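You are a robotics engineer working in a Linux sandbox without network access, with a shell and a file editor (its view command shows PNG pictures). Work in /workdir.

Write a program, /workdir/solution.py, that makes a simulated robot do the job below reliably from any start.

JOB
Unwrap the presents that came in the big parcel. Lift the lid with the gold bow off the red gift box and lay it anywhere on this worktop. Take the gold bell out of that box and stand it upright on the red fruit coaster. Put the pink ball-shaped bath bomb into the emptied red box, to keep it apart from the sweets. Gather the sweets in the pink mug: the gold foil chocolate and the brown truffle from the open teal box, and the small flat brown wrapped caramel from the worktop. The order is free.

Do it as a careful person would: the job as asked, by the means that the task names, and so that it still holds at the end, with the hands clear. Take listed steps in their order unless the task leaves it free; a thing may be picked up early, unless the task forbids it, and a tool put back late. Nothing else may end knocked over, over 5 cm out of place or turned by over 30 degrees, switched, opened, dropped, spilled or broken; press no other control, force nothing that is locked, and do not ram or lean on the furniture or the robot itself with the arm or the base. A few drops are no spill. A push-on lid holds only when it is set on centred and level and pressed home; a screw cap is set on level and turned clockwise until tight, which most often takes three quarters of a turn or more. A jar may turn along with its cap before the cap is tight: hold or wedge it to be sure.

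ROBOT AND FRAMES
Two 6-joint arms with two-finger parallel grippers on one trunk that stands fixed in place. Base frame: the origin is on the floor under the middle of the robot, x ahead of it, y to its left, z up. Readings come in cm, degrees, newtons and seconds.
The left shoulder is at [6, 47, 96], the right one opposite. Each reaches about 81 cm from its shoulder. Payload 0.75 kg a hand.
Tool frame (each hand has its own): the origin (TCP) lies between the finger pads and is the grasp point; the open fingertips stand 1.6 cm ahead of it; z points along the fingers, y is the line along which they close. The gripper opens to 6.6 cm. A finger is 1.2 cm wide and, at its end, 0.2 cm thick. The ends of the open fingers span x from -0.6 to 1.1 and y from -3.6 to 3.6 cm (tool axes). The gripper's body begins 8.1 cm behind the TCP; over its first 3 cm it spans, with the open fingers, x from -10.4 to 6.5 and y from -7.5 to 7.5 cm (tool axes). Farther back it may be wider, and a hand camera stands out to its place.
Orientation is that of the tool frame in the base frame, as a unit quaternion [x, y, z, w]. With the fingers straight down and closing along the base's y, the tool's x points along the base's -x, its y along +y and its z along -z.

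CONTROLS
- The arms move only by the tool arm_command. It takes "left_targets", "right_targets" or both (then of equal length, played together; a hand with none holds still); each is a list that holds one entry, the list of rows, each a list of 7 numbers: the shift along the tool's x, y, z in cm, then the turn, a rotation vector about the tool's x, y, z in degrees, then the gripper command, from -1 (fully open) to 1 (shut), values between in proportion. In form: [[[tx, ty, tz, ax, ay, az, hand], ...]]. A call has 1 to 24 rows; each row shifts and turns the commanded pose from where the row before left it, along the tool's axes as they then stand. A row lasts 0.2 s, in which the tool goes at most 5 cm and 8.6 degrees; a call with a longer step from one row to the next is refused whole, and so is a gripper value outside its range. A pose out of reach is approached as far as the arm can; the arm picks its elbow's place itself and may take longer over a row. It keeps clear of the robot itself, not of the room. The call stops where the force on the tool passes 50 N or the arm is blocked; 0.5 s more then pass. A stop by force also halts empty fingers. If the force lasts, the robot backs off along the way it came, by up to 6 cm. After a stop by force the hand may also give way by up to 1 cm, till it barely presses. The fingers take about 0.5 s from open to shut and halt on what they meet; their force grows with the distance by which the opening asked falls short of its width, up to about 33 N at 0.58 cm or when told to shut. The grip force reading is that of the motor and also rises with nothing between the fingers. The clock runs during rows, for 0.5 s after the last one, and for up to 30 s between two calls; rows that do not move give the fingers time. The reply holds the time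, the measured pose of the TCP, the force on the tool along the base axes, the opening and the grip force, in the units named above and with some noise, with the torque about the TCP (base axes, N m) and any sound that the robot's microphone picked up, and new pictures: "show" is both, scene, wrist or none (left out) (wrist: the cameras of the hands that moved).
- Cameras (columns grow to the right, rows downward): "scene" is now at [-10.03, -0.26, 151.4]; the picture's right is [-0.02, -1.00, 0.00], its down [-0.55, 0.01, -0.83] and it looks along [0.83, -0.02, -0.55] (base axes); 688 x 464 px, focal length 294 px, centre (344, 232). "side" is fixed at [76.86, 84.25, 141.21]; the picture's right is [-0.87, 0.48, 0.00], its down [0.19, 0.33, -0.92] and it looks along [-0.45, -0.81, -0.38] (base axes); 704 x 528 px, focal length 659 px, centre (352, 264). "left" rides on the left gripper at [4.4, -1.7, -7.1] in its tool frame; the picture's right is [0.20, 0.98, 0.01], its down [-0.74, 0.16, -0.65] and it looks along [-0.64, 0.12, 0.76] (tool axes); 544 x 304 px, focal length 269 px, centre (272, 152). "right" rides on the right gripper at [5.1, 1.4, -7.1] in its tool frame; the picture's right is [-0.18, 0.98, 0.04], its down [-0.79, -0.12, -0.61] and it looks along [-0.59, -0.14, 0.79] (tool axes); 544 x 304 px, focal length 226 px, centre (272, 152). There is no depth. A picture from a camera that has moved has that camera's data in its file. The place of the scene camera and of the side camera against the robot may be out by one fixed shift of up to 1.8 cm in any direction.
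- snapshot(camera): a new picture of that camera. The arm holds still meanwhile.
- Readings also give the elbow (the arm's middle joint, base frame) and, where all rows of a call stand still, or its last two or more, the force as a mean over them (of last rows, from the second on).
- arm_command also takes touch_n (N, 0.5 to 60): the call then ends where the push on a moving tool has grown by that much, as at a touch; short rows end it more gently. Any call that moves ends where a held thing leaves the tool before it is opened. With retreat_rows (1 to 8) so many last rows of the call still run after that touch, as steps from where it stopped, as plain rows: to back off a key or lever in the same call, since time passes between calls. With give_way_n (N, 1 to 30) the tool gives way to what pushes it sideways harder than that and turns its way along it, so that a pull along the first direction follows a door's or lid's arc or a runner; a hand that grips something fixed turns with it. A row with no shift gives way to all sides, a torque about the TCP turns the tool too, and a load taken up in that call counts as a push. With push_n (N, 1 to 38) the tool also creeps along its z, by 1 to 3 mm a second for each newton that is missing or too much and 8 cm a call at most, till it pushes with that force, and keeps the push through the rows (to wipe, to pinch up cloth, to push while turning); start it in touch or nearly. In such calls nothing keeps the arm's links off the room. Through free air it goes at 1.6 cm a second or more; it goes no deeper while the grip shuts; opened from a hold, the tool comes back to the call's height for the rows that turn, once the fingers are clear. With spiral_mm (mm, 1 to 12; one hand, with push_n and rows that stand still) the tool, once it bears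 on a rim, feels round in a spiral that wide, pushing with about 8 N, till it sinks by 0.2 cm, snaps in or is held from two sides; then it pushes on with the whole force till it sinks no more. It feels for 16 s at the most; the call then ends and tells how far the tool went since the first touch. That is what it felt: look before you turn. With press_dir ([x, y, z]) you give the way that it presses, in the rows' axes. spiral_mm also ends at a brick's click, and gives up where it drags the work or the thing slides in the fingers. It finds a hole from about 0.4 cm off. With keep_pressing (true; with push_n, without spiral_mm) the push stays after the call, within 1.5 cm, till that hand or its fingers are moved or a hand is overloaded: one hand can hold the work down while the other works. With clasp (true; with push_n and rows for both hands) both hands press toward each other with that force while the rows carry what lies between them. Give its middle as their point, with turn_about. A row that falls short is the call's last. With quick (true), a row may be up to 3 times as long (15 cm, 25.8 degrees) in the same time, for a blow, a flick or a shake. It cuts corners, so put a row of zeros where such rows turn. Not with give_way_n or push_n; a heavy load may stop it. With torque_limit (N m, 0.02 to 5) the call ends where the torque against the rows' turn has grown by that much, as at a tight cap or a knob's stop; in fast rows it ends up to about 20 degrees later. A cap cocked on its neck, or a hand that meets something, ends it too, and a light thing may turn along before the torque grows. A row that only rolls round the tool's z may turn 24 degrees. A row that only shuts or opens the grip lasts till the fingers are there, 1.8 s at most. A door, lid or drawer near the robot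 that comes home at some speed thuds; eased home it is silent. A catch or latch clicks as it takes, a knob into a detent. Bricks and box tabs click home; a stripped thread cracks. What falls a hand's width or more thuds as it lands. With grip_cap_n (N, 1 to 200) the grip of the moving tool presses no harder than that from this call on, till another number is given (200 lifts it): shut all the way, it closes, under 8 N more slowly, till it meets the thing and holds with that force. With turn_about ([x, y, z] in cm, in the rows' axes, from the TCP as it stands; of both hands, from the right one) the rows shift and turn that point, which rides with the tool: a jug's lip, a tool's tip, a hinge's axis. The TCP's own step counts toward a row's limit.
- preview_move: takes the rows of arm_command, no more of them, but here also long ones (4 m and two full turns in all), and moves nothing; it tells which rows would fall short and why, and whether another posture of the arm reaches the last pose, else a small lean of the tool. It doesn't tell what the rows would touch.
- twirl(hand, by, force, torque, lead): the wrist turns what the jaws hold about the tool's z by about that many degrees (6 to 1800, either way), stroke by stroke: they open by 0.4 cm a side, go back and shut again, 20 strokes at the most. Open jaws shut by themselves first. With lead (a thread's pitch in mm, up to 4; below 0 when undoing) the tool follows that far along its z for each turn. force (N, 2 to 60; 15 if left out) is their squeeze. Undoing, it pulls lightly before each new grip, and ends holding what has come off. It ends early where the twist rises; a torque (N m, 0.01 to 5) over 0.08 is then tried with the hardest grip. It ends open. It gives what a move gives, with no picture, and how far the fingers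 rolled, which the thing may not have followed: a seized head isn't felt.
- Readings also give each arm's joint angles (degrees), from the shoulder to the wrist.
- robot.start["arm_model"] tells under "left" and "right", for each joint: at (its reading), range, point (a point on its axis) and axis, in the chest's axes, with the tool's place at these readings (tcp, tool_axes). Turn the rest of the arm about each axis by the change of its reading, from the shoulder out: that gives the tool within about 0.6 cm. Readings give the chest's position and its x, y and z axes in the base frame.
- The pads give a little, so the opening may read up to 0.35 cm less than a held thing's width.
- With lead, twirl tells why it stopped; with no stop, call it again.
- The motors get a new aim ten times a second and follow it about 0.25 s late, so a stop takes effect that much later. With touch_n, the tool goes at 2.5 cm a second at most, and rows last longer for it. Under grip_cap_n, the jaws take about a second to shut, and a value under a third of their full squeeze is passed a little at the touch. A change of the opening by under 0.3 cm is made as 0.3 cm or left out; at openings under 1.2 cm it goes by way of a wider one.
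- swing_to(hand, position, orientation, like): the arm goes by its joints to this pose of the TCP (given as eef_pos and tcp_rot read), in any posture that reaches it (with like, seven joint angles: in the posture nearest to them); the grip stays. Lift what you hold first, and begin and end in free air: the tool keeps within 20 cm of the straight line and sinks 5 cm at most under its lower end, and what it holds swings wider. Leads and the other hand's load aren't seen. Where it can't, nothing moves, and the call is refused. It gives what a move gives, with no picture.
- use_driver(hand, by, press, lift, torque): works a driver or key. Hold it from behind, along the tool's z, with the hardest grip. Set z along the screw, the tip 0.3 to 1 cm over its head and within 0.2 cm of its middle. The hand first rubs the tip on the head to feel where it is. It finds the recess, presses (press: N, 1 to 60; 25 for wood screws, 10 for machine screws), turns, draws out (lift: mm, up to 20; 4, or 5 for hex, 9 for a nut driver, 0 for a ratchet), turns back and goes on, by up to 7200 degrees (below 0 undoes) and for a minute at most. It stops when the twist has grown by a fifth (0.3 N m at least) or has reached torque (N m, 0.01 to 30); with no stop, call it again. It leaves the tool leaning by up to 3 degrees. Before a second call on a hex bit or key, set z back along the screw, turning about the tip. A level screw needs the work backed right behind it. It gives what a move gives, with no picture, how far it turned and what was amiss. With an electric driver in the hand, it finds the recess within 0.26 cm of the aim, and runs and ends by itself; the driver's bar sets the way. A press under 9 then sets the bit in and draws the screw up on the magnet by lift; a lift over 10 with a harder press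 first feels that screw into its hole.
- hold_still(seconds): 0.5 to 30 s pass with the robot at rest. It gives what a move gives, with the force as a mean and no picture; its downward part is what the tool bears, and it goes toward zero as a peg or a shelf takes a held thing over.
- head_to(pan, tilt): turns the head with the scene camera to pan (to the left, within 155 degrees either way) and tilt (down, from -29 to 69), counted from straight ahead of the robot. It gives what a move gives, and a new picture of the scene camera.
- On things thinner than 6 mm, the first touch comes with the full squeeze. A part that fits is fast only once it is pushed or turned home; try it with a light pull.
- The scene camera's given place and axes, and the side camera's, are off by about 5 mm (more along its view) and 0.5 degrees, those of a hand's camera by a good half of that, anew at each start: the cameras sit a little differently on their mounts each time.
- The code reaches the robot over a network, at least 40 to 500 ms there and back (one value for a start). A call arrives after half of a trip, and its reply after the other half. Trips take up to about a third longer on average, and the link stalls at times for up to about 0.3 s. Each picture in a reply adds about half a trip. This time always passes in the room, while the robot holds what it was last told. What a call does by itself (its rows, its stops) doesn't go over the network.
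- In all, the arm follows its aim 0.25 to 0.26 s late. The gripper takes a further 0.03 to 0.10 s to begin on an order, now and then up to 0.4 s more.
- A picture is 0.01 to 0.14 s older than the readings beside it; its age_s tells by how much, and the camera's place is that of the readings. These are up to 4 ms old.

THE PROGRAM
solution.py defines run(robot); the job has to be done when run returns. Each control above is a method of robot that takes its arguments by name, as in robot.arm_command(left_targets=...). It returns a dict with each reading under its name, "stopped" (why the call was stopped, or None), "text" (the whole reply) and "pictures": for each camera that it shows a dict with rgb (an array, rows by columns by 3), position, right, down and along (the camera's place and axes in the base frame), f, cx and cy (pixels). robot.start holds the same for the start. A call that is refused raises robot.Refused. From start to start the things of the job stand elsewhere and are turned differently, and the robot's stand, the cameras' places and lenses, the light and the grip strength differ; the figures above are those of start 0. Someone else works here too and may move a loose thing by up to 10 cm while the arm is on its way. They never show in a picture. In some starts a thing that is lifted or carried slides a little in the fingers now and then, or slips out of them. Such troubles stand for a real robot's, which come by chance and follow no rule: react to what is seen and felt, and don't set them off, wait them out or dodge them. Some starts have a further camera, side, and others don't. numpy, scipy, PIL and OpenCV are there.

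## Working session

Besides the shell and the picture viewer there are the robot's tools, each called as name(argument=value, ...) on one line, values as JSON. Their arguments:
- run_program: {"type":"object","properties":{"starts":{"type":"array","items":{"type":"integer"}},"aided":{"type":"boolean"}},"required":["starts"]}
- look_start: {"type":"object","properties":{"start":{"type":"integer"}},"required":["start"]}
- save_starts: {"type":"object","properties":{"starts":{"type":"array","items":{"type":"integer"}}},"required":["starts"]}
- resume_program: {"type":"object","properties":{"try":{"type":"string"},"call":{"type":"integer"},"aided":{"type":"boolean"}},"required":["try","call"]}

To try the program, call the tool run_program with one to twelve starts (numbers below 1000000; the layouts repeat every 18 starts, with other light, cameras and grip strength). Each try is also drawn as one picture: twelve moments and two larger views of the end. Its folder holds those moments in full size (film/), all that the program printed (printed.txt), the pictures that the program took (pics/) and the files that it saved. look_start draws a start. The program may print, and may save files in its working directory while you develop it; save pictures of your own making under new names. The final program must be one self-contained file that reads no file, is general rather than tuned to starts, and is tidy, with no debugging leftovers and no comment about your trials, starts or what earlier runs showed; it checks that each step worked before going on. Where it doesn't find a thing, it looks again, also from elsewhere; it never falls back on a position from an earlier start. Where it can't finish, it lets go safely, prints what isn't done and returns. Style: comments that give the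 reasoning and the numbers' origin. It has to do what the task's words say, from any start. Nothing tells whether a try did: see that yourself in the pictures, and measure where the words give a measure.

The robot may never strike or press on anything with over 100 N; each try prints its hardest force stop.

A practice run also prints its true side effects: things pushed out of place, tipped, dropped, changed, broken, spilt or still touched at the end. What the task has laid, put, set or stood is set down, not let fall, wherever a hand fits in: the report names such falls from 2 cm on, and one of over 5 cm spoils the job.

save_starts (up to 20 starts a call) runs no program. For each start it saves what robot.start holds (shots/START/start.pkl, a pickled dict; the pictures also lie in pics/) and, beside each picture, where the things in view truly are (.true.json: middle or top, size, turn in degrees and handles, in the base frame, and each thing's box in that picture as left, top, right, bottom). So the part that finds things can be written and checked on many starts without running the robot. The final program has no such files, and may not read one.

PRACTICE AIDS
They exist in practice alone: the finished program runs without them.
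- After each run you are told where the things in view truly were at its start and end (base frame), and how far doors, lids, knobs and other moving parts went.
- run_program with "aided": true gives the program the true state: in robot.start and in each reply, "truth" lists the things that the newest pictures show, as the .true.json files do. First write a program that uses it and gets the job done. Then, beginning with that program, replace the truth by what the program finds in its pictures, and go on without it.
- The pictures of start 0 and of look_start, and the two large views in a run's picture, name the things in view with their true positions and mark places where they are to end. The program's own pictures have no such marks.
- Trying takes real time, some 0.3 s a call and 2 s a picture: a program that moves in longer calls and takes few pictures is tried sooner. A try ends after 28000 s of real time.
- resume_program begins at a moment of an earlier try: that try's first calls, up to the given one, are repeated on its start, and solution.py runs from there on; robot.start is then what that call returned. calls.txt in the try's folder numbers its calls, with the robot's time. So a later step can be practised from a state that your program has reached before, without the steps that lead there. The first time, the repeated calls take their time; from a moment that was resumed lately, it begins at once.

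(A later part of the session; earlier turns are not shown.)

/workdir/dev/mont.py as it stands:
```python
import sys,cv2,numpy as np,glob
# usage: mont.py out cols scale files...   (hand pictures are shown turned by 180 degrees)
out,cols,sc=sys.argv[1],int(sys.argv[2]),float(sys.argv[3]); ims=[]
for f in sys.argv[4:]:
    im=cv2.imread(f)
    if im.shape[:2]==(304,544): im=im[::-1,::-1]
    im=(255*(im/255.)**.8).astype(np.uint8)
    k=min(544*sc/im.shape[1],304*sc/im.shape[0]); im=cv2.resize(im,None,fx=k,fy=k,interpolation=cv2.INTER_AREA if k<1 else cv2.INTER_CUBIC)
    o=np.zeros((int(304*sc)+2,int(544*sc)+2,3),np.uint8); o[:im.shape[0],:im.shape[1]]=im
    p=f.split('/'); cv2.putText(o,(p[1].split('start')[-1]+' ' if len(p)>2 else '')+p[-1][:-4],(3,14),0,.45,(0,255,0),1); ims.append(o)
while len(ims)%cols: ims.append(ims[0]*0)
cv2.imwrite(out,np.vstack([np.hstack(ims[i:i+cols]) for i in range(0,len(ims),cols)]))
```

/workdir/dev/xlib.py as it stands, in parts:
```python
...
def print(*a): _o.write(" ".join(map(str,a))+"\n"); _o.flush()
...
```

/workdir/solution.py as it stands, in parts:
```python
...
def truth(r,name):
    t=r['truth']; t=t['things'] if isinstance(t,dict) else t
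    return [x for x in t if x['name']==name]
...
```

```bash
cd /workdir; mkdir -p src; cat > src/a_kin.py <<'E'
"""Unwrap the presents: lid off, bell onto the coaster, bath bomb into the box, sweets into the mug.

The arms' readings are out by up to 2 cm and 6 degrees, far more than the room that the fingers have
in the boxes and the mug. So one Kalman filter (Belief) holds both the places of the things and the
errors of the arms and cameras, and every picture refines both by fitting outlines. Grips and paths
are chosen from many candidates by reach and clearance. Each thing is looked at again just before it
is gripped, and after it is set down.

Units are cm, degrees and newtons, in the base frame unless said otherwise.
"""
import itertools

import cv2
import numpy as np
from scipy import ndimage
from scipy.spatial.transform import Rotation

X, Y, UP = np.eye(3)

# ------------------------------------------------------------------------------------ kinematics

# Measured off robot.start["arm_model"]; the upper arm is cranked against its joint's zero.
SHOULDER = {"left": np.array([6.0, 47.0, 96.0]), "right": np.array([6.0, -47.0, 96.0])}
UPPER_ARM, FOREARM, HAND, CRANK = 30.585, 30.0, 20.0, 11.23
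# Joints here: waist, shoulder, elbow, forearm roll, wrist pitch, hand roll. The bounds lie inside
# the robot's own, keep the elbow bent (the robot stops at 98 % stretch) and the wrist off its pole.
JOINT_LOW = np.array([-115.0, -70.0, 42.0, -95.0, 18.0, -150.0])
JOINT_HIGH = np.array([115.0, 62.0, 160.0, 95.0, 122.0, 150.0])
FINGERS_DOWN = np.diag([-1.0, 1.0, -1.0])
FULL_GAP, TIP = 6.6, 1.6


def turn(axis, degrees):
    """Rotation matrices about one axis, for one angle or an array of them."""
    a = np.radians(np.asarray(degrees, float))[..., None, None]
    k = np.cross(np.eye(3), axis)
    return np.eye(3) + np.sin(a) * k + (1 - np.cos(a)) * (k @ k)


def rotation(vector):
    return cv2.Rodrigues(np.radians(np.asarray(vector, float)))[0]


def rotation_vector(matrix):
    return Rotation.from_matrix(matrix).as_rotvec(degrees=True)


def length(v):
    return np.linalg.norm(v, axis=-1)


def bearing(v):
    return np.degrees(np.arctan2(v[..., 1], v[..., 0]))


def attitude(yaw, pitch=0.0, lean=0.0):
    """Fingers down, pitched forward about their closing line, leant sideways, then yawed."""
    return turn(UP, yaw) @ turn(X, lean) @ turn(Y, -np.asarray(pitch, float)) @ FINGERS_DOWN


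def grid(*axes):
    """All combinations of the values, as one flat array for each axis."""
    return [a.ravel() for a in np.meshgrid(*axes, indexing="ij")]


def forward(side, q):
    """Tool position, tool axes and elbow position for joint angles q (any leading shape)."""
    waist = turn(UP, q[..., 0])
    elbow = SHOULDER[side] + UPPER_ARM * (waist @ turn(Y, q[..., 1] + CRANK))[..., 2]
    fore = waist @ turn(Y, q[..., 1] + q[..., 2])
    tool = fore @ turn(UP, q[..., 3]) @ turn(Y, q[..., 4]) @ turn(UP, q[..., 5])
    return elbow + FOREARM * fore[..., 2] + HAND * tool[..., 2], tool, elbow


def inverse(side, p, tool):
    """Joint angles, elbow up. Out of reach the arm comes out straight, and so out of bounds."""
    w = p - HAND * tool[..., 2] - SHOULDER[side]
    d = np.clip(length(w), 5.0, UPPER_ARM + FOREARM - 1e-6)
    bend = np.degrees(np.arccos((d * d - UPPER_ARM ** 2 - FOREARM ** 2) / (2 * UPPER_ARM * FOREARM)))
    upper = np.degrees(np.arctan2(length(w[..., :2]), w[..., 2])
                       - np.arccos((d * d + UPPER_ARM ** 2 - FOREARM ** 2) / (2 * UPPER_ARM * d)))
    m = np.swapaxes(turn(UP, bearing(w)) @ turn(Y, upper + bend), -1, -2) @ tool
    return np.stack([bearing(w), upper - CRANK, bend + CRANK, bearing(m[..., 2]),
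                     np.degrees(np.arccos(np.clip(m[..., 2, 2], -1, 1))),
                     np.degrees(np.arctan2(m[..., 2, 1], -m[..., 2, 0]))], -1)


def joint_error(side, q, calibration):
    """True minus read joint angles: fixed offsets, and sag in proportion to each joint's load."""
    p, tool, elbow = forward(side, q)
    wrist = p - HAND * tool[..., 2]
    fore = (wrist - elbow) / FOREARM
    across = turn(UP, q[..., 0])[..., 1]
    pitch_axis = np.cross(fore, tool[..., 2])
    pitch_axis = pitch_axis / np.maximum(length(pitch_axis), 1e-6)[..., None]
    weight_at = wrist + 7.0 * tool[..., 2]
    # Each load is the lever of the hand's weight about that joint, as a share of its longest lever.
    joints = ((across, SHOULDER[side], 60.0), (across, elbow, 35.0),
              (fore, wrist, 7.0), (pitch_axis, wrist, 7.0))
    error = np.zeros(np.shape(q)) + calibration[:6]
    for i, (axis, pivot, longest) in enumerate(joints):
        error[..., i + 1] += calibration[6 + i] * np.sum(axis * np.cross(UP, weight_at - pivot), -1) / longest
    return error
E
cat > src/e_arm.py <<'E'


# ------------------------------------------------------------------------------------------ arms

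class Failed(Exception):
    """A step did not work; the text says why."""


class Arm:
    """One arm, moved in true joint angles, that is, readings corrected by the calibration."""

    # Friction holds each joint this far behind its command (a little under the measured half band).
    FRICTION = np.array([0.12, 0.8, 0.4, 0.12, 0.15, 0.12])

    def __init__(self, robot, side, belief):
        self.robot, self.side, self.belief = robot, side, belief
        self.read(robot.start)
        self.adopt_reading()
        self.opening = FULL_GAP

    def read(self, reply):
        self.read_p = np.array(reply[self.side + "_eef_pos"], float)
        self.read_axes = Rotation.from_quat(reply[self.side + "_tcp_rot"]).as_matrix()
        self.motors = inverse(self.side, self.read_p, self.read_axes)
        self.gap = reply[self.side + "_finger_gap"]

    def adopt_reading(self):
        """Rows are relative to the robot's last command, so that command is tracked here."""
        self.aim = self.read_p, self.read_axes
        self.wanted = self.motors.copy()
        self.trim, self.way = np.zeros(6), np.zeros(6)

    def error(self, q):
        return joint_error(self.side, q, self.belief[self.side])

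    @property
    def joints(self):
        return self.motors + self.error(self.motors)

    @property
    def pose(self):
        return forward(self.side, self.joints)[:2]

    def slack(self, q):
        """Degrees left to the nearest joint bound; below 0 the posture is out of reach."""
        motors = q - self.belief[self.side][:6]
        return np.minimum(motors - JOINT_LOW, JOINT_HIGH - motors).min(-1)

    def send(self, rows, **options):
        grip = float(np.clip(1 - 2 * self.opening / FULL_GAP, -1, 1))
        rows = [[*map(float, row), grip] for row in rows]
        for first in range(0, len(rows), 24):
            reply = self.robot.arm_command(**{self.side + "_targets": [rows[first:first + 24]]}, **options)
            self.read(reply)
            if reply["stopped"]:
                self.adopt_reading()
                raise Failed(reply["stopped"])

    def follow(self, path, pace=3.5, rest=1):
        """Go through the postures of path, at most pace cm a row, easing in and out."""
        path = np.atleast_2d(path)
        path = np.vstack([self.motors, path - self.error(path - self.error(path))])
        path = np.clip(path, JOINT_LOW - 2.5, JOINT_HIGH + 2.5)
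        # Rows needed for each leg; a degree at the three big joints moves the tool up to 1.2 cm.
        steps = np.diff(path, axis=0)
        p = forward(self.side, path)[0]
        need = np.max([length(np.diff(p, axis=0)) / pace, length(steps[:, :3]) / (2.2 * pace),
                       np.abs(steps[:, 3:]).max(1) / min(6.0, 3 * pace)], axis=0)
        marks = np.r_[0, np.cumsum(need + 1e-6)]
        count = int(np.ceil(marks[-1])) + (2 if marks[-1] > 1 else 0)
        speeds = np.minimum(1, np.minimum(np.arange(count) + 1, count - np.arange(count)) / 3)
        rows, before = [], self.motors
        for t in np.cumsum(speeds) / speeds.sum() * marks[-1]:
            q = np.array([np.interp(t, marks, column) for column in path.T])
            moved = np.abs(q - before) > 0.08
            self.way = np.where(moved, np.sign(q - before), self.way)
            before = np.where(moved, q, before)
            rows += self.rows_to(*forward(self.side, q + self.trim + self.way * self.FRICTION)[:2])
        self.wanted = path[-1]
        self.send(rows + [np.zeros(6)] * rest)

    def rows_to(self, p, axes):
        """Rows from the last command to this pose, within the 5 cm and 8.6 degrees of a row."""
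        start, frame = self.aim
        spin = rotation_vector(frame.T @ axes)
        count = int(max(length(p - start) / 4.8, length(spin) / 8.3)) + 1
        self.aim = p, axes
        return [np.r_[(frame @ rotation(spin * i / count)).T @ (p - start), spin] / count for i in range(count)]

    def miss(self):
        """From where the tool is to where it was sent."""
        return forward(self.side, self.wanted)[0] - self.read_p

    def learn(self):
        """In free air, what a joint falls short by is sag, to be added to later commands."""
        self.trim = np.clip(self.trim + 0.8 * np.clip(self.wanted - self.motors, -1.5, 1.5), -3, 3)

    def settle(self, within=0.15):
        goal = self.wanted + self.error(self.wanted)
        for _ in range(5):
            if length(self.miss()) < within:
                return
            self.learn()
            self.follow(goal)

    def line(self, p, axes=None, pace=1.5, rest=1):
        """Move the tool along a straight line."""
        start, frame = self.pose
        spin = np.zeros(3) if axes is None else rotation_vector(frame.T @ axes)
        shares = np.linspace(0, 1, int(length(p - start)) + 2)[1:]
        self.follow([inverse(self.side, start + t * (p - start), frame @ rotation(t * spin)) for t in shares],
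                    pace, rest)

    def open_to(self, gap):
        self.opening = min(gap, FULL_GAP)
        for _ in range(3):
            self.send([np.zeros(6)] * 2)
            if abs(self.gap - self.opening) < 0.35:
                return

    def shut(self, force):
        """Close with that force until the fingers have come to rest."""
        self.opening = 0.0
        for _ in range(6):
            before = self.gap
            self.send([np.zeros(6)] * 2, grip_cap_n=force)
            if abs(self.gap - before) < 0.05:
                return
E
cat > dev/rec.py <<'E'


# ---- development only: recorder
import pickle as _pk, builtins as _bi
np.set_printoptions(precision=2,suppress=True,linewidth=220)
_out=open('out.txt','w'); _vf=open('views.pkl','wb')
def dbg(*a): _out.write(' '.join(f'{x:.2f}' if isinstance(x,float) else str(x) for x in a)+'\n'); _out.flush()
def rec(tag,cam,r,arm=None):
    _pk.dump(dict(tag=tag,cam=cam,pic=r['pictures'][cam],truth=r.get('truth'),read=None if arm is None else (arm.read_p,arm.read_axes,arm.gap)),_vf); _vf.flush()
E
cat > dev/e5.py <<'E'
def run(robot):
    S=robot.start; B={'left':np.zeros(16),'right':np.zeros(16)}
    A={s:Arm(robot,s,B) for s in B}; L,R=A['left'],A['right']; T={}
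    def tr(r):
        for t in r['truth']:
            if 'size' in t: T[t['name']+('2' if t['size'][0] in(10.1,12.1,10.8) else '')]=t
    def snap(a,tag):
        r=robot.snapshot(camera=a.side); tr(r); rec(tag,a.side,r,a)
    def go(a,q,tag,st=False):
        a.follow(q,rest=2); m=a.miss(); d=a.wanted-a.motors; o=[]
        for i in range(4 if st else 0):
            if length(a.miss())<.15: break
            a.learn(); a.follow(np.atleast_2d(q)[-1]); o.append(length(a.miss()))
        dbg(a.side,tag,m,d,np.array(o),a.trim)
    def ring(a,az,r,z,yaw,pitch):
        return inverse(a.side,SHOULDER[a.side]*[1,1,0]+turn(UP,az)@[r,0,z],turn(UP,az)@attitude(0,pitch)@turn(UP,-yaw))
    tr(S)
    for a in A.values(): go(a,ring(a,0,24,120,0,0),'home')
    r=robot.head_to(pan=2,tilt=42); tr(r); rec('scene','scene',r)
    for a,vs in ((L,((15,32,-25,-8),(-10,36,10,-3),(-28,30,35,-8),(-45,36,0,0),(-60,34,30,0))),(R,((0,30,-15,-8),(25,33,20,-8),(55,36,-20,0)))):
        for az,r,yaw,pitch in vs: go(a,ring(a,az,r,119,yaw,pitch),'survey'); snap(a,'survey')
        for n,d in ((('wrapped caramel',24),('mug',26),('gift box2',22),('fruit coaster',27),('box lid',24)) if a is L else (('bath bomb',22),)):
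            if n not in T: dbg('no truth',n); continue
            c=np.array(T[n]['centre']); az=bearing(c-SHOULDER[a.side])
            for pitch in range(-10,70,5):
                Rm=attitude(az,pitch); p=c-Rm@(np.array([5,0,-7])+d*np.array([-.42,0,.9])); q=inverse(a.side,p,Rm)
                if a.slack(q)>0: break
            else: continue
            if a is R: Rm=attitude(az,5); p=c-Rm@(np.array([5,0,-7])+d*np.array([-.42,0,.9])); q=inverse(a.side,p,Rm)
            up=np.array([0,-14,0,0,0,0]); q0=a.joints
            try: go(a,[q+up,q],n,True); snap(a,n); go(a,q+up,'up')
            except Failed as e: dbg(e)
        go(a,ring(a,0,24,120,0,0),'home')
    _pk.dump(T,open('T.pkl','wb'))
    robot.head_to(pan=150,tilt=0)
E
cat src/a_kin.py src/e_arm.py dev/rec.py dev/e5.py > solution.py
```

```text
(no output)
```

run_program(starts=[0,1,3,5,7,8,10,11,12,14], aided=true)

```text
start 0: the program ran to its end; ended at 88 s after 51 calls; force stops 0; side effects: none; picture: runs/007_start0/film.png
truly, at the start (base frame, cm): box lid middle [45.7, -4.2, 101.0], turned -82.0 degrees; fruit coaster middle [62.4, 4.2, 91.6], turned 60.0 degrees; wrapped caramel middle [44.5, 35.5, 92.3], turned 161.0 degrees; mug middle [55.1, 23.5, 96.1], turned -103.0 degrees; foil chocolate middle [43.2, 14.6, 92.7], turned -76.0 degrees; chocolate truffle middle [44.4, 10.8, 92.9], turned -76.0 degrees; bath bomb middle [43.9, -38.2, 94.4], turned 148.0 degrees; gift box middle [45.7, -4.2, 96.2], turned -82.0 degrees; front packing tape middle [56.7, -24.9, 99.9], turned -90.0 degrees; mug middle [61.4, 38.8, 96.3], turned -110.0 degrees; gift box middle [43.8, 12.7, 94.5], turned -76.0 degrees
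truly, at the end (base frame, cm): box lid middle [45.7, -4.2, 101.0], turned -82.0 degrees; fruit coaster middle [62.4, 4.2, 91.6], turned 60.0 degrees; wrapped caramel middle [44.5, 35.5, 92.3], turned 161.0 degrees; mug middle [55.1, 23.5, 96.1], turned -103.0 degrees; chocolate truffle middle [44.4, 10.8, 92.9], turned -76.0 degrees; bath bomb middle [43.9, -38.2, 94.4], turned 148.0 degrees; gift box middle [45.7, -4.2, 96.2], turned -82.0 degrees; bag of sugar middle [36.9, -62.0, 98.4], turned -180.0 degrees; front packing tape middle [56.7, -24.9, 99.9], turned -90.0 degrees; mug middle [61.4, 38.8, 96.3], turned -110.0 degrees; wooden star middle [41.7, -75.6, 92.2], turned -90.0 degrees
truly, parts that move: top kitchen chest drawer slides from 0 (shut) to 585 (open) mm: 0 at the start, 0 to 0 on the way, 0 at the end

start 1: the program ran to its end; ended at 104 s after 52 calls; force stops 0; side effects: none; picture: runs/007_start1/film.png
truly, at the start (base frame, cm): box lid middle [43.7, -0.3, 101.1], turned -103.0 degrees; fruit coaster middle [64.0, 25.5, 91.7], turned 22.0 degrees; wrapped caramel middle [36.2, 27.3, 92.4], turned 84.0 degrees; mug middle [39.0, 38.2, 96.2], turned -173.0 degrees; foil chocolate middle [39.4, 19.5, 92.8], turned -100.0 degrees; chocolate truffle middle [39.0, 15.5, 93.0], turned -100.0 degrees; bath bomb middle [44.2, -31.6, 94.4], turned 177.0 degrees; gift box middle [43.7, -0.4, 96.3], turned -103.0 degrees; tumbler middle [44.1, -60.0, 96.4], turned 135.0 degrees; gift box middle [39.2, 17.5, 94.6], turned -100.0 degrees; wooden star middle [49.6, -71.1, 92.3], turned -83.0 degrees; front packing tape middle [58.5, -19.0, 100.0], turned -83.0 degrees
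truly, at the end (base frame, cm): box lid middle [43.7, -0.3, 101.1], turned -103.0 degrees; fruit coaster middle [64.0, 25.5, 91.7], turned 22.0 degrees; wrapped caramel middle [36.2, 27.3, 92.4], turned 84.0 degrees; mug middle [39.0, 38.2, 96.2], turned -173.0 degrees; chocolate truffle middle [39.0, 15.5, 93.0], turned -100.0 degrees; bath bomb middle [44.2, -31.6, 94.4], turned 177.0 degrees; gift box middle [43.7, -0.4, 96.3], turned -103.0 degrees; tumbler middle [44.1, -60.0, 96.4], turned 135.0 degrees; mug middle [55.8, 44.8, 96.4], turned -103.0 degrees; gift box middle [39.2, 17.5, 94.6], turned -100.0 degrees; wooden star middle [49.6, -71.1, 92.3], turned -83.0 degrees; front packing tape middle [58.5, -19.0, 100.0], turned -83.0 degrees
truly, parts that move: top kitchen chest drawer slides from 0 (shut) to 585 (open) mm: 0 at the start, 0 to 0 on the way, 0 at the end

start 3: the program ran to its end; ended at 98 s after 58 calls; force stops 0; side effects: none; picture: runs/007_start3/film.png
truly, at the start (base frame, cm): box lid middle [51.9, 13.5, 100.7], turned -78.0 degrees; fruit coaster middle [68.6, 30.4, 91.3], turned 165.0 degrees; wrapped caramel middle [41.3, 48.7, 92.0], turned -98.0 degrees; mug middle [57.4, 43.8, 95.8], turned -92.0 degrees; foil chocolate middle [47.7, 33.4, 92.4], turned -89.0 degrees; chocolate truffle middle [48.0, 29.4, 92.6], turned -89.0 degrees; bath bomb middle [53.5, -20.2, 94.0], turned 52.0 degrees; gift box middle [51.9, 13.4, 95.9], turned -78.0 degrees; lid middle [52.0, -44.4, 103.1], turned 94.0 degrees; cocoa tin middle [52.0, -44.4, 97.4], turned 94.0 degrees; gift box middle [47.8, 31.4, 94.2], turned -89.0 degrees; wooden star middle [54.8, -57.8, 91.9], turned -84.0 degrees
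truly, at the end (base frame, cm): box lid middle [51.9, 13.5, 100.7], turned -78.0 degrees; fruit coaster middle [68.6, 30.4, 91.3], turned 165.0 degrees; wrapped caramel middle [41.3, 48.7, 92.0], turned -98.0 degrees; mug middle [57.4, 43.8, 95.8], turned -92.0 degrees; chocolate truffle middle [48.0, 29.4, 92.6], turned -89.0 degrees; bath bomb middle [53.5, -20.2, 94.0], turned 52.0 degrees; gift box middle [51.9, 13.4, 95.9], turned -78.0 degrees; lid middle [35.7, 67.9, 106.4], turned 42.0 degrees; lid middle [52.0, -44.4, 103.1], turned 94.0 degrees; coffee jar middle [35.7, 67.9, 99.2], turned 42.0 degrees; cocoa tin middle [52.0, -44.4, 97.4], turned 94.0 degrees; tumbler middle [50.3, 60.4, 95.8], turned 152.0 degrees; gift box middle [47.8, 31.4, 94.2], turned -89.0 degrees; wooden star middle [54.8, -57.8, 91.9], turned -84.0 degrees; mug middle [62.5, 58.0, 96.0], turned -104.0 degrees
truly, parts that move: top kitchen chest drawer slides from 0 (shut) to 585 (open) mm: 0 at the start, 0 to 0 on the way, 0 at the end

start 5: the program ran to its end; ended at 84 s after 50 calls; force stops 0; side effects: none; picture: runs/007_start5/film.png
truly, at the start (base frame, cm): box lid middle [44.2, -21.7, 101.3], turned -96.0 degrees; fruit coaster middle [66.7, -5.6, 91.8], turned -17.0 degrees; wrapped caramel middle [52.1, 19.0, 92.6], turned -180.0 degrees; mug middle [53.5, 6.3, 96.4], turned 176.0 degrees; foil chocolate middle [44.4, -1.0, 92.9], turned -79.0 degrees; chocolate truffle middle [45.4, -4.9, 93.2], turned -79.0 degrees; bath bomb middle [36.8, -66.2, 94.4], turned -100.0 degrees; gift box middle [44.2, -21.7, 96.5], turned -96.0 degrees; front packing tape middle [52.5, -42.7, 100.2], turned -97.0 degrees; top packing tape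 middle [67.5, -44.5, 108.6], turned -97.0 degrees; gift box middle [44.9, -2.9, 94.8], turned -79.0 degrees; marker pen middle [60.7, -23.7, 92.5], turned -107.0 degrees
truly, at the end (base frame, cm): box lid middle [44.2, -21.7, 101.3], turned -96.0 degrees; fruit coaster middle [66.7, -5.6, 91.8], turned -17.0 degrees; wrapped caramel middle [52.1, 19.0, 92.6], turned -180.0 degrees; mug middle [53.5, 6.3, 96.4], turned 176.0 degrees; chocolate truffle middle [45.4, -4.9, 93.2], turned -79.0 degrees; bath bomb middle [36.8, -66.2, 94.4], turned -100.0 degrees; gift box middle [44.2, -21.7, 96.5], turned -96.0 degrees; front packing tape middle [52.5, -42.7, 100.2], turned -97.0 degrees; lid middle [28.1, -79.5, 114.8], turned 121.0 degrees; juice carton middle [28.1, -79.5, 103.3], turned 121.0 degrees; top packing tape middle [67.5, -44.5, 108.6], turned -97.0 degrees; brown parcel end middle [67.8, -41.8, 100.2], turned -97.0 degrees
truly, parts that move: top kitchen chest drawer slides from 0 (shut) to 585 (open) mm: 0 at the start, 0 to 0 on the way, 0 at the end

start 7: the program ran to its end; ended at 88 s after 51 calls; force stops 0; side effects: none; picture: runs/007_start7/film.png
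truly, at the start (base frame, cm): box lid middle [42.4, 4.6, 100.5], turned -94.0 degrees; fruit coaster middle [66.2, 14.8, 91.1], turned 160.0 degrees; wrapped caramel middle [41.6, 36.2, 91.9], turned -107.0 degrees; mug middle [46.7, 45.4, 95.7], turned 82.0 degrees; foil chocolate middle [43.2, 24.4, 92.2], turned -98.0 degrees; chocolate truffle middle [42.9, 20.4, 92.4], turned -98.0 degrees; bath bomb middle [28.6, -28.1, 94.0], turned -112.0 degrees; gift box middle [42.4, 4.6, 95.8], turned -94.0 degrees; gift box middle [43.1, 22.4, 94.0], turned -98.0 degrees; wooden star middle [32.1, -66.7, 91.7], turned 85.0 degrees; lid middle [64.5, 31.7, 114.0], turned -134.0 degrees; big parcel middle [64.0, -48.8, 99.4], turned -95.0 degrees; front packing tape middle [51.9, -17.6, 99.4], turned -95.0 degrees; juice carton middle [64.5, 31.7, 102.6], turned -134.0 degrees; marker pen middle [59.5, 1.6, 91.8], turned -105.0 degrees
truly, at the end (base frame, cm): box lid middle [42.4, 4.6, 100.5], turned -94.0 degrees; fruit coaster middle [66.2, 14.8, 91.1], turned 160.0 degrees; wrapped caramel middle [41.6, 36.2, 91.9], turned -107.0 degrees; mug middle [46.7, 45.4, 95.7], turned 82.0 degrees; chocolate truffle middle [42.9, 20.4, 92.4], turned -98.0 degrees; bath bomb middle [28.6, -28.1, 94.0], turned -112.0 degrees; gift box middle [42.4, 4.6, 95.8], turned -94.0 degrees; wooden star middle [32.1, -66.7, 91.7], turned 85.0 degrees; lid middle [64.5, 31.7, 114.0], turned -134.0 degrees; gift box middle [43.1, 22.4, 94.0], turned -98.0 degrees; big parcel middle [64.0, -48.8, 99.4], turned -95.0 degrees; mug middle [62.7, 45.3, 95.8], turned -115.0 degrees; front packing tape middle [51.9, -17.6, 99.4], turned -95.0 degrees; juice carton middle [64.5, 31.7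, 102.6], turned -134.0 degrees
truly, parts that move: top kitchen chest drawer slides from 0 (shut) to 585 (open) mm: 0 at the start, 0 to 0 on the way, 0 at the end

start 8: the program ran to its end; ended at 94 s after 55 calls; force stops 0; side effects: none; picture: runs/007_start8/film.png
truly, at the start (base frame, cm): box lid middle [48.1, 13.1, 100.0], turned -89.0 degrees; fruit coaster middle [67.1, 35.2, 90.6], turned -5.0 degrees; wrapped caramel middle [33.4, 42.3, 91.4], turned 168.0 degrees; mug middle [43.1, 51.3, 95.2], turned 92.0 degrees; foil chocolate middle [42.7, 32.1, 91.7], turned -74.0 degrees; chocolate truffle middle [44.0, 28.3, 91.9], turned -74.0 degrees; bath bomb middle [47.3, -23.5, 93.5], turned -9.0 degrees; gift box middle [48.1, 13.0, 95.3], turned -89.0 degrees; tumbler middle [51.4, -46.6, 95.0], turned -94.0 degrees; gift box middle [43.4, 30.2, 93.5], turned -74.0 degrees; wooden star middle [51.2, -57.0, 91.2], turned -84.0 degrees
truly, at the end (base frame, cm): box lid middle [48.1, 13.1, 100.0], turned -89.0 degrees; fruit coaster middle [67.1, 35.2, 90.6], turned -5.0 degrees; wrapped caramel middle [33.4, 42.3, 91.4], turned 168.0 degrees; mug middle [43.1, 51.3, 95.2], turned 92.0 degrees; chocolate truffle middle [44.0, 28.3, 91.9], turned -74.0 degrees; bath bomb middle [47.3, -23.5, 93.5], turned -9.0 degrees; gift box middle [48.1, 13.0, 95.3], turned -89.0 degrees; tumbler middle [51.4, -46.6, 95.0], turned -94.0 degrees; gift box middle [43.4, 30.2, 93.5], turned -74.0 degrees; wooden star middle [51.2, -57.0, 91.2], turned -84.0 degrees; mug middle [58.9, 58.9, 95.3], turned -104.0 degrees
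truly, parts that move: top kitchen chest drawer slides from 0 (shut) to 585 (open) mm: 0 at the start, 0 to 0 on the way, 0 at the end

start 10: the program ran to its end; ended at 57 s after 28 calls; force stops 0; side effects: none; picture: runs/007_start10/film.png
truly, at the start (base frame, cm): 
truly, at the end (base frame, cm):

start 11: the program ran to its end; ended at 90 s after 50 calls; force stops 0; side effects: none; picture: runs/007_start11/film.png
truly, at the start (base frame, cm): box lid middle [42.3, 9.8, 99.9], turned -101.0 degrees; fruit coaster middle [60.0, 19.8, 90.4], turned -97.0 degrees; wrapped caramel middle [43.1, 50.9, 91.2], turned -168.0 degrees; mug middle [49.7, 34.5, 95.0], turned -94.0 degrees; foil chocolate middle [39.9, 29.1, 91.5], turned -90.0 degrees; chocolate truffle middle [40.2, 25.1, 91.8], turned -90.0 degrees; bath bomb middle [35.3, -21.7, 93.3], turned 78.0 degrees; gift box middle [42.3, 9.8, 95.1], turned -101.0 degrees; gift box middle [40.0, 27.1, 93.4], turned -90.0 degrees; wooden star middle [37.5, -61.2, 91.1], turned -90.0 degrees; teaspoon middle [37.2, -75.9, 90.6], turned -90.0 degrees; big parcel middle [67.7, -40.6, 98.7], turned -90.0 degrees; tumbler middle [33.7, 63.9, 94.8], turned -98.0 degrees; marker pen middle [58.7, 9.3, 91.1], turned -100.0 degrees; tumbler middle [66.4, 36.0, 94.8], turned -50.0 degrees; mug middle [57.9, 53.1, 95.2], turned -110.0 degrees
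truly, at the end (base frame, cm): box lid middle [42.3, 9.8, 99.9], turned -101.0 degrees; fruit coaster middle [60.0, 19.8, 90.4], turned -97.0 degrees; wrapped caramel middle [43.1, 50.9, 91.2], turned -168.0 degrees; mug middle [49.7, 34.5, 95.0], turned -94.0 degrees; chocolate truffle middle [40.2, 25.1, 91.8], turned -90.0 degrees; bath bomb middle [35.3, -21.7, 93.3], turned 78.0 degrees; gift box middle [42.3, 9.8, 95.1], turned -101.0 degrees; tumbler middle [33.7, 63.9, 94.8], turned -98.0 degrees; wooden star middle [37.5, -61.2, 91.1], turned -90.0 degrees; gift box middle [40.0, 27.1, 93.4], turned -90.0 degrees; mug middle [57.9, 53.1, 95.2], turned -110.0 degrees; big parcel middle [67.7, -40.6, 98.7], turned -90.0 degrees; teaspoon middle [37.2, -75.9, 90.6], turned -90.0 degrees
truly, parts that move: top kitchen chest drawer slides from 0 (shut) to 585 (open) mm: 0 at the start, 0 to 0 on the way, 0 at the end

start 12: the program ran to its end; ended at 90 s after 57 calls; force stops 0; side effects: none; picture: runs/007_start12/film.png
truly, at the start (base frame, cm): box lid middle [49.9, 18.2, 101.1], turned -86.0 degrees; fruit coaster middle [63.6, 29.2, 91.7], turned -81.0 degrees; wrapped caramel middle [56.8, 56.7, 92.5], turned -137.0 degrees; mug middle [63.5, 40.5, 96.3], turned -26.0 degrees; foil chocolate middle [48.8, 38.1, 92.8], turned -97.0 degrees; chocolate truffle middle [48.7, 34.1, 93.0], turned -97.0 degrees; bath bomb middle [35.5, -23.5, 94.4], turned -92.0 degrees; gift box middle [49.9, 18.2, 96.4], turned -86.0 degrees; wooden star middle [41.3, -51.8, 92.3], turned -94.0 degrees; gift box middle [48.8, 36.1, 94.6], turned -97.0 degrees; teaspoon middle [40.1, -66.4, 91.9], turned -93.0 degrees; box lid middle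 [38.9, -83.7, 93.6], turned -94.0 degrees
truly, at the end (base frame, cm): box lid middle [49.9, 18.2, 101.1], turned -86.0 degrees; fruit coaster middle [63.6, 29.2, 91.7], turned -81.0 degrees; wrapped caramel middle [56.8, 56.7, 92.5], turned -137.0 degrees; mug middle [63.5, 40.5, 96.3], turned -26.0 degrees; bath bomb middle [35.5, -23.5, 94.4], turned -92.0 degrees; gift box middle [49.9, 18.2, 96.4], turned -86.0 degrees; wooden star middle [41.3, -51.8, 92.3], turned -94.0 degrees; gift box middle [48.8, 36.1, 94.6], turned -97.0 degrees; bag of sugar middle [44.6, 71.3, 98.2], turned -123.0 degrees; teaspoon middle [40.1, -66.4, 91.9], turned -93.0 degrees
truly, parts that move: top kitchen chest drawer slides from 0 (shut) to 585 (open) mm: 0 at the start, 0 to 0 on the way, 0 at the end

start 14: the program ran to its end; ended at 91 s after 49 calls; force stops 0; side effects: none; picture: runs/007_start14/film.png
truly, at the start (base frame, cm): box lid middle [40.9, 9.3, 99.6], turned -91.0 degrees; fruit coaster middle [56.7, 17.2, 90.2], turned 74.0 degrees; wrapped caramel middle [33.4, 44.4, 91.0], turned 61.0 degrees; mug middle [52.7, 29.8, 94.8], turned -48.0 degrees; foil chocolate middle [39.7, 29.8, 91.3], turned -103.0 degrees; chocolate truffle middle [39.1, 25.9, 91.5], turned -103.0 degrees; bath bomb middle [42.2, -25.1, 92.9], turned -39.0 degrees; gift box middle [40.9, 9.3, 94.9], turned -91.0 degrees; wooden star middle [38.7, -60.5, 90.8], turned -76.0 degrees; gift box middle [39.4, 27.9, 93.1], turned -103.0 degrees; lid middle [47.3, 54.3, 113.1], turned 50.0 degrees; big parcel middle [64.5, -42.8, 98.5], turned -92.0 degrees; teaspoon middle [32.6, -76.9, 90.4], turned -92.0 degrees; juice carton middle [47.3, 54.3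, 101.7], turned 50.0 degrees; marker pen middle [57.4, 7.4, 90.9], turned -103.0 degrees; front packing tape middle [50.8, -12.2, 98.5], turned -92.0 degrees
truly, at the end (base frame, cm): box lid middle [40.9, 9.3, 99.6], turned -91.0 degrees; fruit coaster middle [56.7, 17.2, 90.2], turned 74.0 degrees; wrapped caramel middle [33.4, 44.4, 91.0], turned 61.0 degrees; mug middle [52.7, 29.8, 94.8], turned -48.0 degrees; chocolate truffle middle [39.1, 25.9, 91.5], turned -103.0 degrees; bath bomb middle [42.2, -25.1, 92.9], turned -39.0 degrees; gift box middle [40.9, 9.3, 94.9], turned -91.0 degrees; lid middle [47.3, 54.3, 113.1], turned 50.0 degrees; juice carton middle [47.3, 54.3, 101.7], turned 50.0 degrees; tumbler middle [32.8, 66.2, 94.7], turned 90.0 degrees; wooden star middle [38.7, -60.5, 90.8], turned -76.0 degrees; gift box middle [39.4, 27.9, 93.1], turned -103.0 degrees; mug middle [58.4, 51.2, 94.9], turned -112.0 degrees; big parcel middle [64.5, -42.8, 98.5], turned -92.0 degrees; teaspoon middle [32.6, -76.9, 90.4], turned -92.0 degrees
truly, parts that move: top kitchen chest drawer slides from 0 (shut) to 585 (open) mm: 0 at the start, 0 to 0 on the way, 0 at the end
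```

```bash
cd /workdir
sed -n 2,16p runs/007_start3/out.txt | cut -c1-150; P=runs/007_start14/pics; python3 dev/mont.py tmp/a.png 4 .8 $(ls $P/*_scene.png | sed -n 2p) $(ls $P/*_left.png | tail -n +2) $(ls $P/*_right.png | tail -n +2)
```

```text
right home [-0.09 -0.08  0.09] [-0.38 -0.3   0.07  0.26 -0.12 -0.03] [] [0. 0. 0. 0. 0. 0.]
left survey [-0.26 -0.25  0.44] [-0.75 -0.76 -0.03  0.86  0.05 -0.56] [] [0. 0. 0. 0. 0. 0.]
left survey [-0.2  -0.18  0.31] [-0.66 -0.42 -0.11  0.68  0.02 -0.32] [] [0. 0. 0. 0. 0. 0.]
left survey [-0.24 -0.03  0.28] [-0.43 -0.43 -0.12  0.29  0.12 -0.39] [] [0. 0. 0. 0. 0. 0.]
left survey [-0.12 -0.01  0.12] [-0.09 -0.09 -0.14 -0.12  0.18 -0.17] [] [0. 0. 0. 0. 0. 0.]
left survey [0.03 0.15 0.32] [ 0.21 -0.21 -0.41 -0.09  0.22 -0.1 ] [] [0. 0. 0. 0. 0. 0.]
left wrapped caramel [-0.03 -0.02  0.5 ] [-0.51 -0.43 -0.5   0.8   0.34 -0.53] [0.2  0.12] [-0.6  -0.64 -0.18  0.59  0.09 -0.62]
left up [ 0.1  -0.03 -0.2 ] [ 0.03  0.31  0.09 -0.14 -0.04  0.34] [] [-0.6  -0.64 -0.18  0.59  0.09 -0.62]
left mug [ 0.04  0.26 -0.11] [ 0.23 -0.06  0.32  0.25 -0.26  0.45] [0.28 0.39 0.32 0.22] [-0.4  -1.16  0.58  0.6  -0.33 -0.1 ]
left up [ 0.03  0.03 -0.08] [-0.18 -0.06  0.29  0.47 -0.19 -0.19] [] [-0.4  -1.16  0.58  0.6  -0.33 -0.1 ]
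left gift box2 [ 0.13 -0.1   0.12] [-0.03  0.52 -1.04 -0.07  0.6   0.08] [0.33 0.11] [-0.4  -0.73  0.25  0.42 -0.05 -0.14]
left up [-0.03 -0.04 -0.21] [-0.23 -0.06  0.52  0.32 -0.21 -0.16] [] [-0.4  -0.73  0.25  0.42 -0.05 -0.14]
left fruit coaster [-0.15 -0.06 -0.06] [-0.11 -0.46  0.9   0.02 -0.48  0.13] [0.88 0.17 0.17 0.1 ] [-0.17 -1.71  0.85  0.48 -0.65 -0.13]
left up [ 0.15 -0.25 -0.26] [-0.33  0.58 -0.44  0.24  0.19 -0.03] [] [-0.17 -1.71  0.85  0.48 -0.65 -0.13]
left box lid [ 0.27 -0.28 -0.18] [ 0.07  1.2  -1.51 -0.35  0.69  0.28] [0.46 0.21 0.24 0.26] [-0.26 -0.76  0.32  0.23 -0.21 -0.18]
```

View /workdir/tmp/a.png

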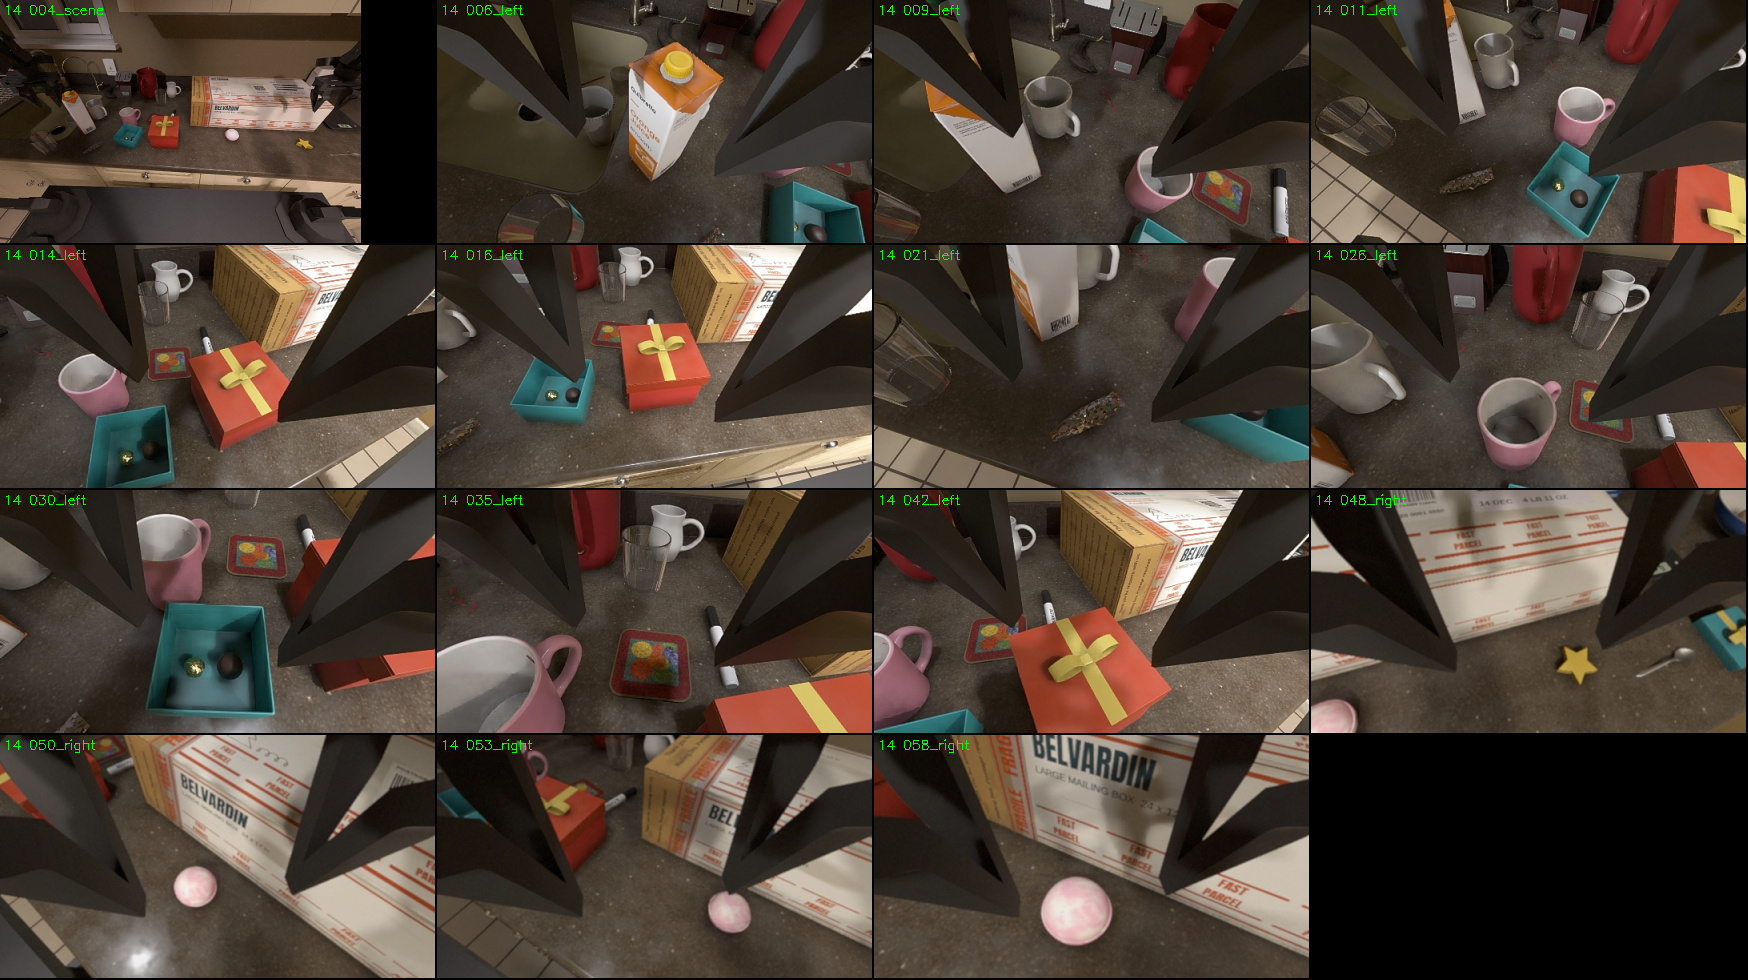

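```bash
cd /workdir; cat > dev/load.py <<'E'
import pickle,glob,sys
def views(d):
    f=open(d+'/views.pkl','rb'); o=[]
    while True:
        try: o.append(pickle.load(f))
        except Exception: return o
def src(g,upto='z'):
    for f in sorted(glob.glob('/workdir/src/*.py')):
        if f.split('/')[-1][0]<=upto: exec(compile(open(f).read(),f,'exec'),g)
E
cat > tmp/fing.py <<'E'
import sys; sys.path.insert(0,'dev'); import load; load.src(globals(),'a')
import glob,pickle
from scipy.optimize import least_squares
np.set_printoptions(precision=2,suppress=True,linewidth=200)
def camR(c):
    u,_,v=np.linalg.svd(np.stack([c['right'],c['down'],c['along']],1)); return u@v
C=[]
for d in sorted(glob.glob('runs/007_*')):
    V=load.views(d)
    for h in('left','right'):
        vs=[v for v in V if v['cam']==h]; c=vs[0]['pic']; p,R,g=vs[0]['read']
        cp=np.mean([v['read'][1].T@(v['pic']['position']-v['read'][0]) for v in vs],0)
        cR=Rotation.from_matrix([v['read'][1].T@camR(v['pic']) for v in vs]).mean().as_matrix()
        if d.endswith('t3'): print(np.array([np.r_[v['read'][1].T@(v['pic']['position']-v['read'][0]),rotation_vector(cR.T@v['read'][1].T@camR(v['pic']))] for v in vs]).std(0))
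        C.append(dict(k=len(C),f=c['f'],cp=cp,cR=cR,gap=g,im=np.mean([v['pic']['rgb'].max(2) for v in vs],0)))
n=len(C)
for d in ('005_start16','005_start9'):
    L=[l for l in pickle.load(open(f'runs/{d}/log.pkl','rb')) if l[0]=='fing']
    for i,(tag,h,cam,r,rd) in enumerate(L):
        c=r['pictures'][cam]; p=np.array(rd[h+'_eef_pos']); R=Rotation.from_quat(rd[h+'_tcp_rot']).as_matrix()
        if i%3<2: C.append(dict(k=n+i//3,f=c['f'],cp=R.T@(c['position']-p),cR=R.T@camR(c),gap=rd[h+'_finger_gap'],im=c['rgb'].max(2).astype(float)))
    n+=2
def verts(g,s,gap):
    x0,x1,yt,zt,xa,xb,yi,yo,xc=g; h=gap/2
    return np.array([[x0,h+yt,zt],[x1,h+yt,zt],[x1,h+yt+.1,zt],[xa,h+yi,-2],[xb,h+yi,-2],[xc,h+yo,-2],[xa,h+yo,-2]])*[1,s,1]
def pr(c,m,P):
    d=(P-c['cp']-m[:3])@(rotation(m[3:])@c['cR']); return d[:,:2]/d[:,2:]*c['f']+[271.5,151.5]
g0=np.array([-.3,.7,.05,1.6,-1.6,1.5,.45,2.0,1.5]); x=np.r_[g0,np.zeros(6*n)]
for c in C:
    c['gy'],c['gx']=[ndimage.gaussian_filter(c['im'],1,order=o) for o in((1,0),(0,1))]
for rng in(25,18,10,6,4,3,3):
    obs=[]
    for c in C:
        m=x[9+6*c['k']:][:6]
        for s in(-1,1):
            P=verts(x[:9],s,c['gap']); uv=pr(c,m,P); idx=cv2.convexHull(uv.astype(np.float32),returnPoints=False)[:,0]; I=[];Q=[];N=[]
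            for a,b in zip(idx,np.roll(idx,-1)):
                d=uv[b]-uv[a]; l=length(d)
                if min(a,b)>2 or l<6: continue
                nn=np.array([d[1],-d[0]])/l; nn*=np.sign(nn@(uv[a]-uv.mean(0)))
                if a>b: a,b=b,a
                for t in (np.linspace(.08,.55,12) if b>2 else (.3,.5,.7)):
                    u=pr(c,m,(P[a]+t*(P[b]-P[a]))[None])[0]; ts=np.arange(-rng,rng,.2); q=u+ts[:,None]*nn
                    gr=sum(ndimage.map_coordinates(c[k],q.T[::-1],order=1)*w for k,w in zip(('gx','gy'),nn))
                    I.append((a,b,t));Q.append(q[gr.argmax()]);N.append(nn)
            obs.append((c,s,np.array(I),np.array(Q),np.array(N)))
    def res(x):
        o=[]
        for c,s,I,Q,N in obs:
            P=verts(x[:9],s,c['gap']); a,b=P[I[:,0].astype(int)],P[I[:,1].astype(int)]
            o.append(((pr(c,x[9+6*c['k']:][:6],a+I[:,2:]*(b-a))-Q)*N).sum(1)/max(.7,rng/6))
        return np.r_[np.concatenate(o),(x[:9]-g0)/(.05 if rng>9 else .3),x[9:]/.25]
    S=least_squares(res,x,loss='soft_l1',max_nfev=12); x=S.x
print(x[:9],np.percentile(abs(S.fun[:-len(x)])*.7,[50,90,97])); M=x[9:].reshape(-1,6); print(M.mean(0),M.std(0),abs(M).max(0))
E
python3 tmp/fing.py
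```

```text
[0.02 0.01 0.02 0.07 0.04 0.05]
[0.01 0.01 0.01 0.06 0.03 0.03]
[-0.04  0.97 -0.01  1.45 -1.18  1.5   0.28  1.67  1.65] [0.19 0.42 0.62]
[-0.04  0.06  0.01 -0.04 -0.01 -0.07] [0.29 0.18 0.29 0.07 0.11 0.35] [0.62 0.38 0.69 0.22 0.43 1.56]
```

```bash
cd /workdir
cat > tmp/col.py <<'E'
import sys; sys.path.insert(0,'dev'); import load; load.src(globals(),'a')
import glob
tiles=[]
for h in('scene','left','right'):
  row=[]
  for d in sorted(glob.glob('runs/007_*')):
    vs=[v for v in load.views(d) if v['cam']==h]
    px=[]
    for v in vs:
        im=cv2.GaussianBlur(v['pic']['rgb'].astype(np.float32),(0,0),1)
        px.append((im[190:300,150:560] if h=='scene' else np.vstack([im[:110].reshape(-1,3),im[110:220,220:350].reshape(-1,3)])).reshape(-1,3))
    px=np.log(np.vstack(px)+3); l=px.mean(1); sel=(l>np.percentile(l,20))&(l<np.percentile(l,55)); ch=px[:,[0,2]]-px[:,1:2]
    ref=np.median(ch[sel],0); lr=np.median(l[sel]); ch-=ref; print(h[0],np.round(ref,2),round(np.exp(lr)),end=' ')
    def H(m): return np.histogram2d(-ch[m,1],ch[m,0],bins=(120,200),range=((-1.2,1.2),(-1.8,2.2)))[0]
    t=np.stack([H(l<lr+.5),H(l>=lr+.5),H(l>=lr+.9)],-1); t=np.clip(np.log1p(t*(3 if h=='scene' else .5))*60,0,255).astype(np.uint8)
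    t[60,::3]=120; t[::3,90]=120; t[10::25,15::25]=255; t[0]=80;t[:,0]=80; cv2.putText(t,h[0]+d.split('start')[1],(2,12),0,.4,(255,255,255)); row.append(t)
  print(); tiles+=[np.hstack(row[:5]),np.hstack(row[5:])]
cv2.imwrite('tmp/a.png',cv2.resize(np.vstack(tiles),None,fx=1.8,fy=1.8))
E
python3 tmp/col.py
```

```text
s [ 0.2  -0.44] 33 s [ 0.14 -0.22] 46 s [ 0.22 -0.4 ] 48 s [ 0.11 -0.25] 50 s [ 0.19 -0.26] 50 s [ 0.28 -0.22] 46 s [ 0.2  -0.23] 45 s [ 0.17 -0.36] 33 s [ 0.19 -0.2 ] 45 s [ 0.14 -0.36] 43 
l [ 0.31 -0.28] 30 l [ 0.3  -0.34] 37 l [ 0.16 -0.32] 55 l [ 0.27 -0.28] 45 l [ 0.3  -0.35] 40 l [ 0.15 -0.18] 43 l [ 0.09 -0.33] 39 l [ 0.24 -0.26] 48 l [ 0.21 -0.29] 43 l [ 0.14 -0.25] 45 
r [ 0.17 -0.31] 52 r [ 0.18 -0.24] 46 r [ 0.2  -0.38] 43 r [ 0.23 -0.28] 53 r [ 0.2  -0.22] 47 r [ 0.19 -0.25] 49 r [ 0.05 -0.23] 54 r [ 0.18 -0.2 ] 44 r [ 0.14 -0.32] 47 r [ 0.15 -0.29] 42 
```

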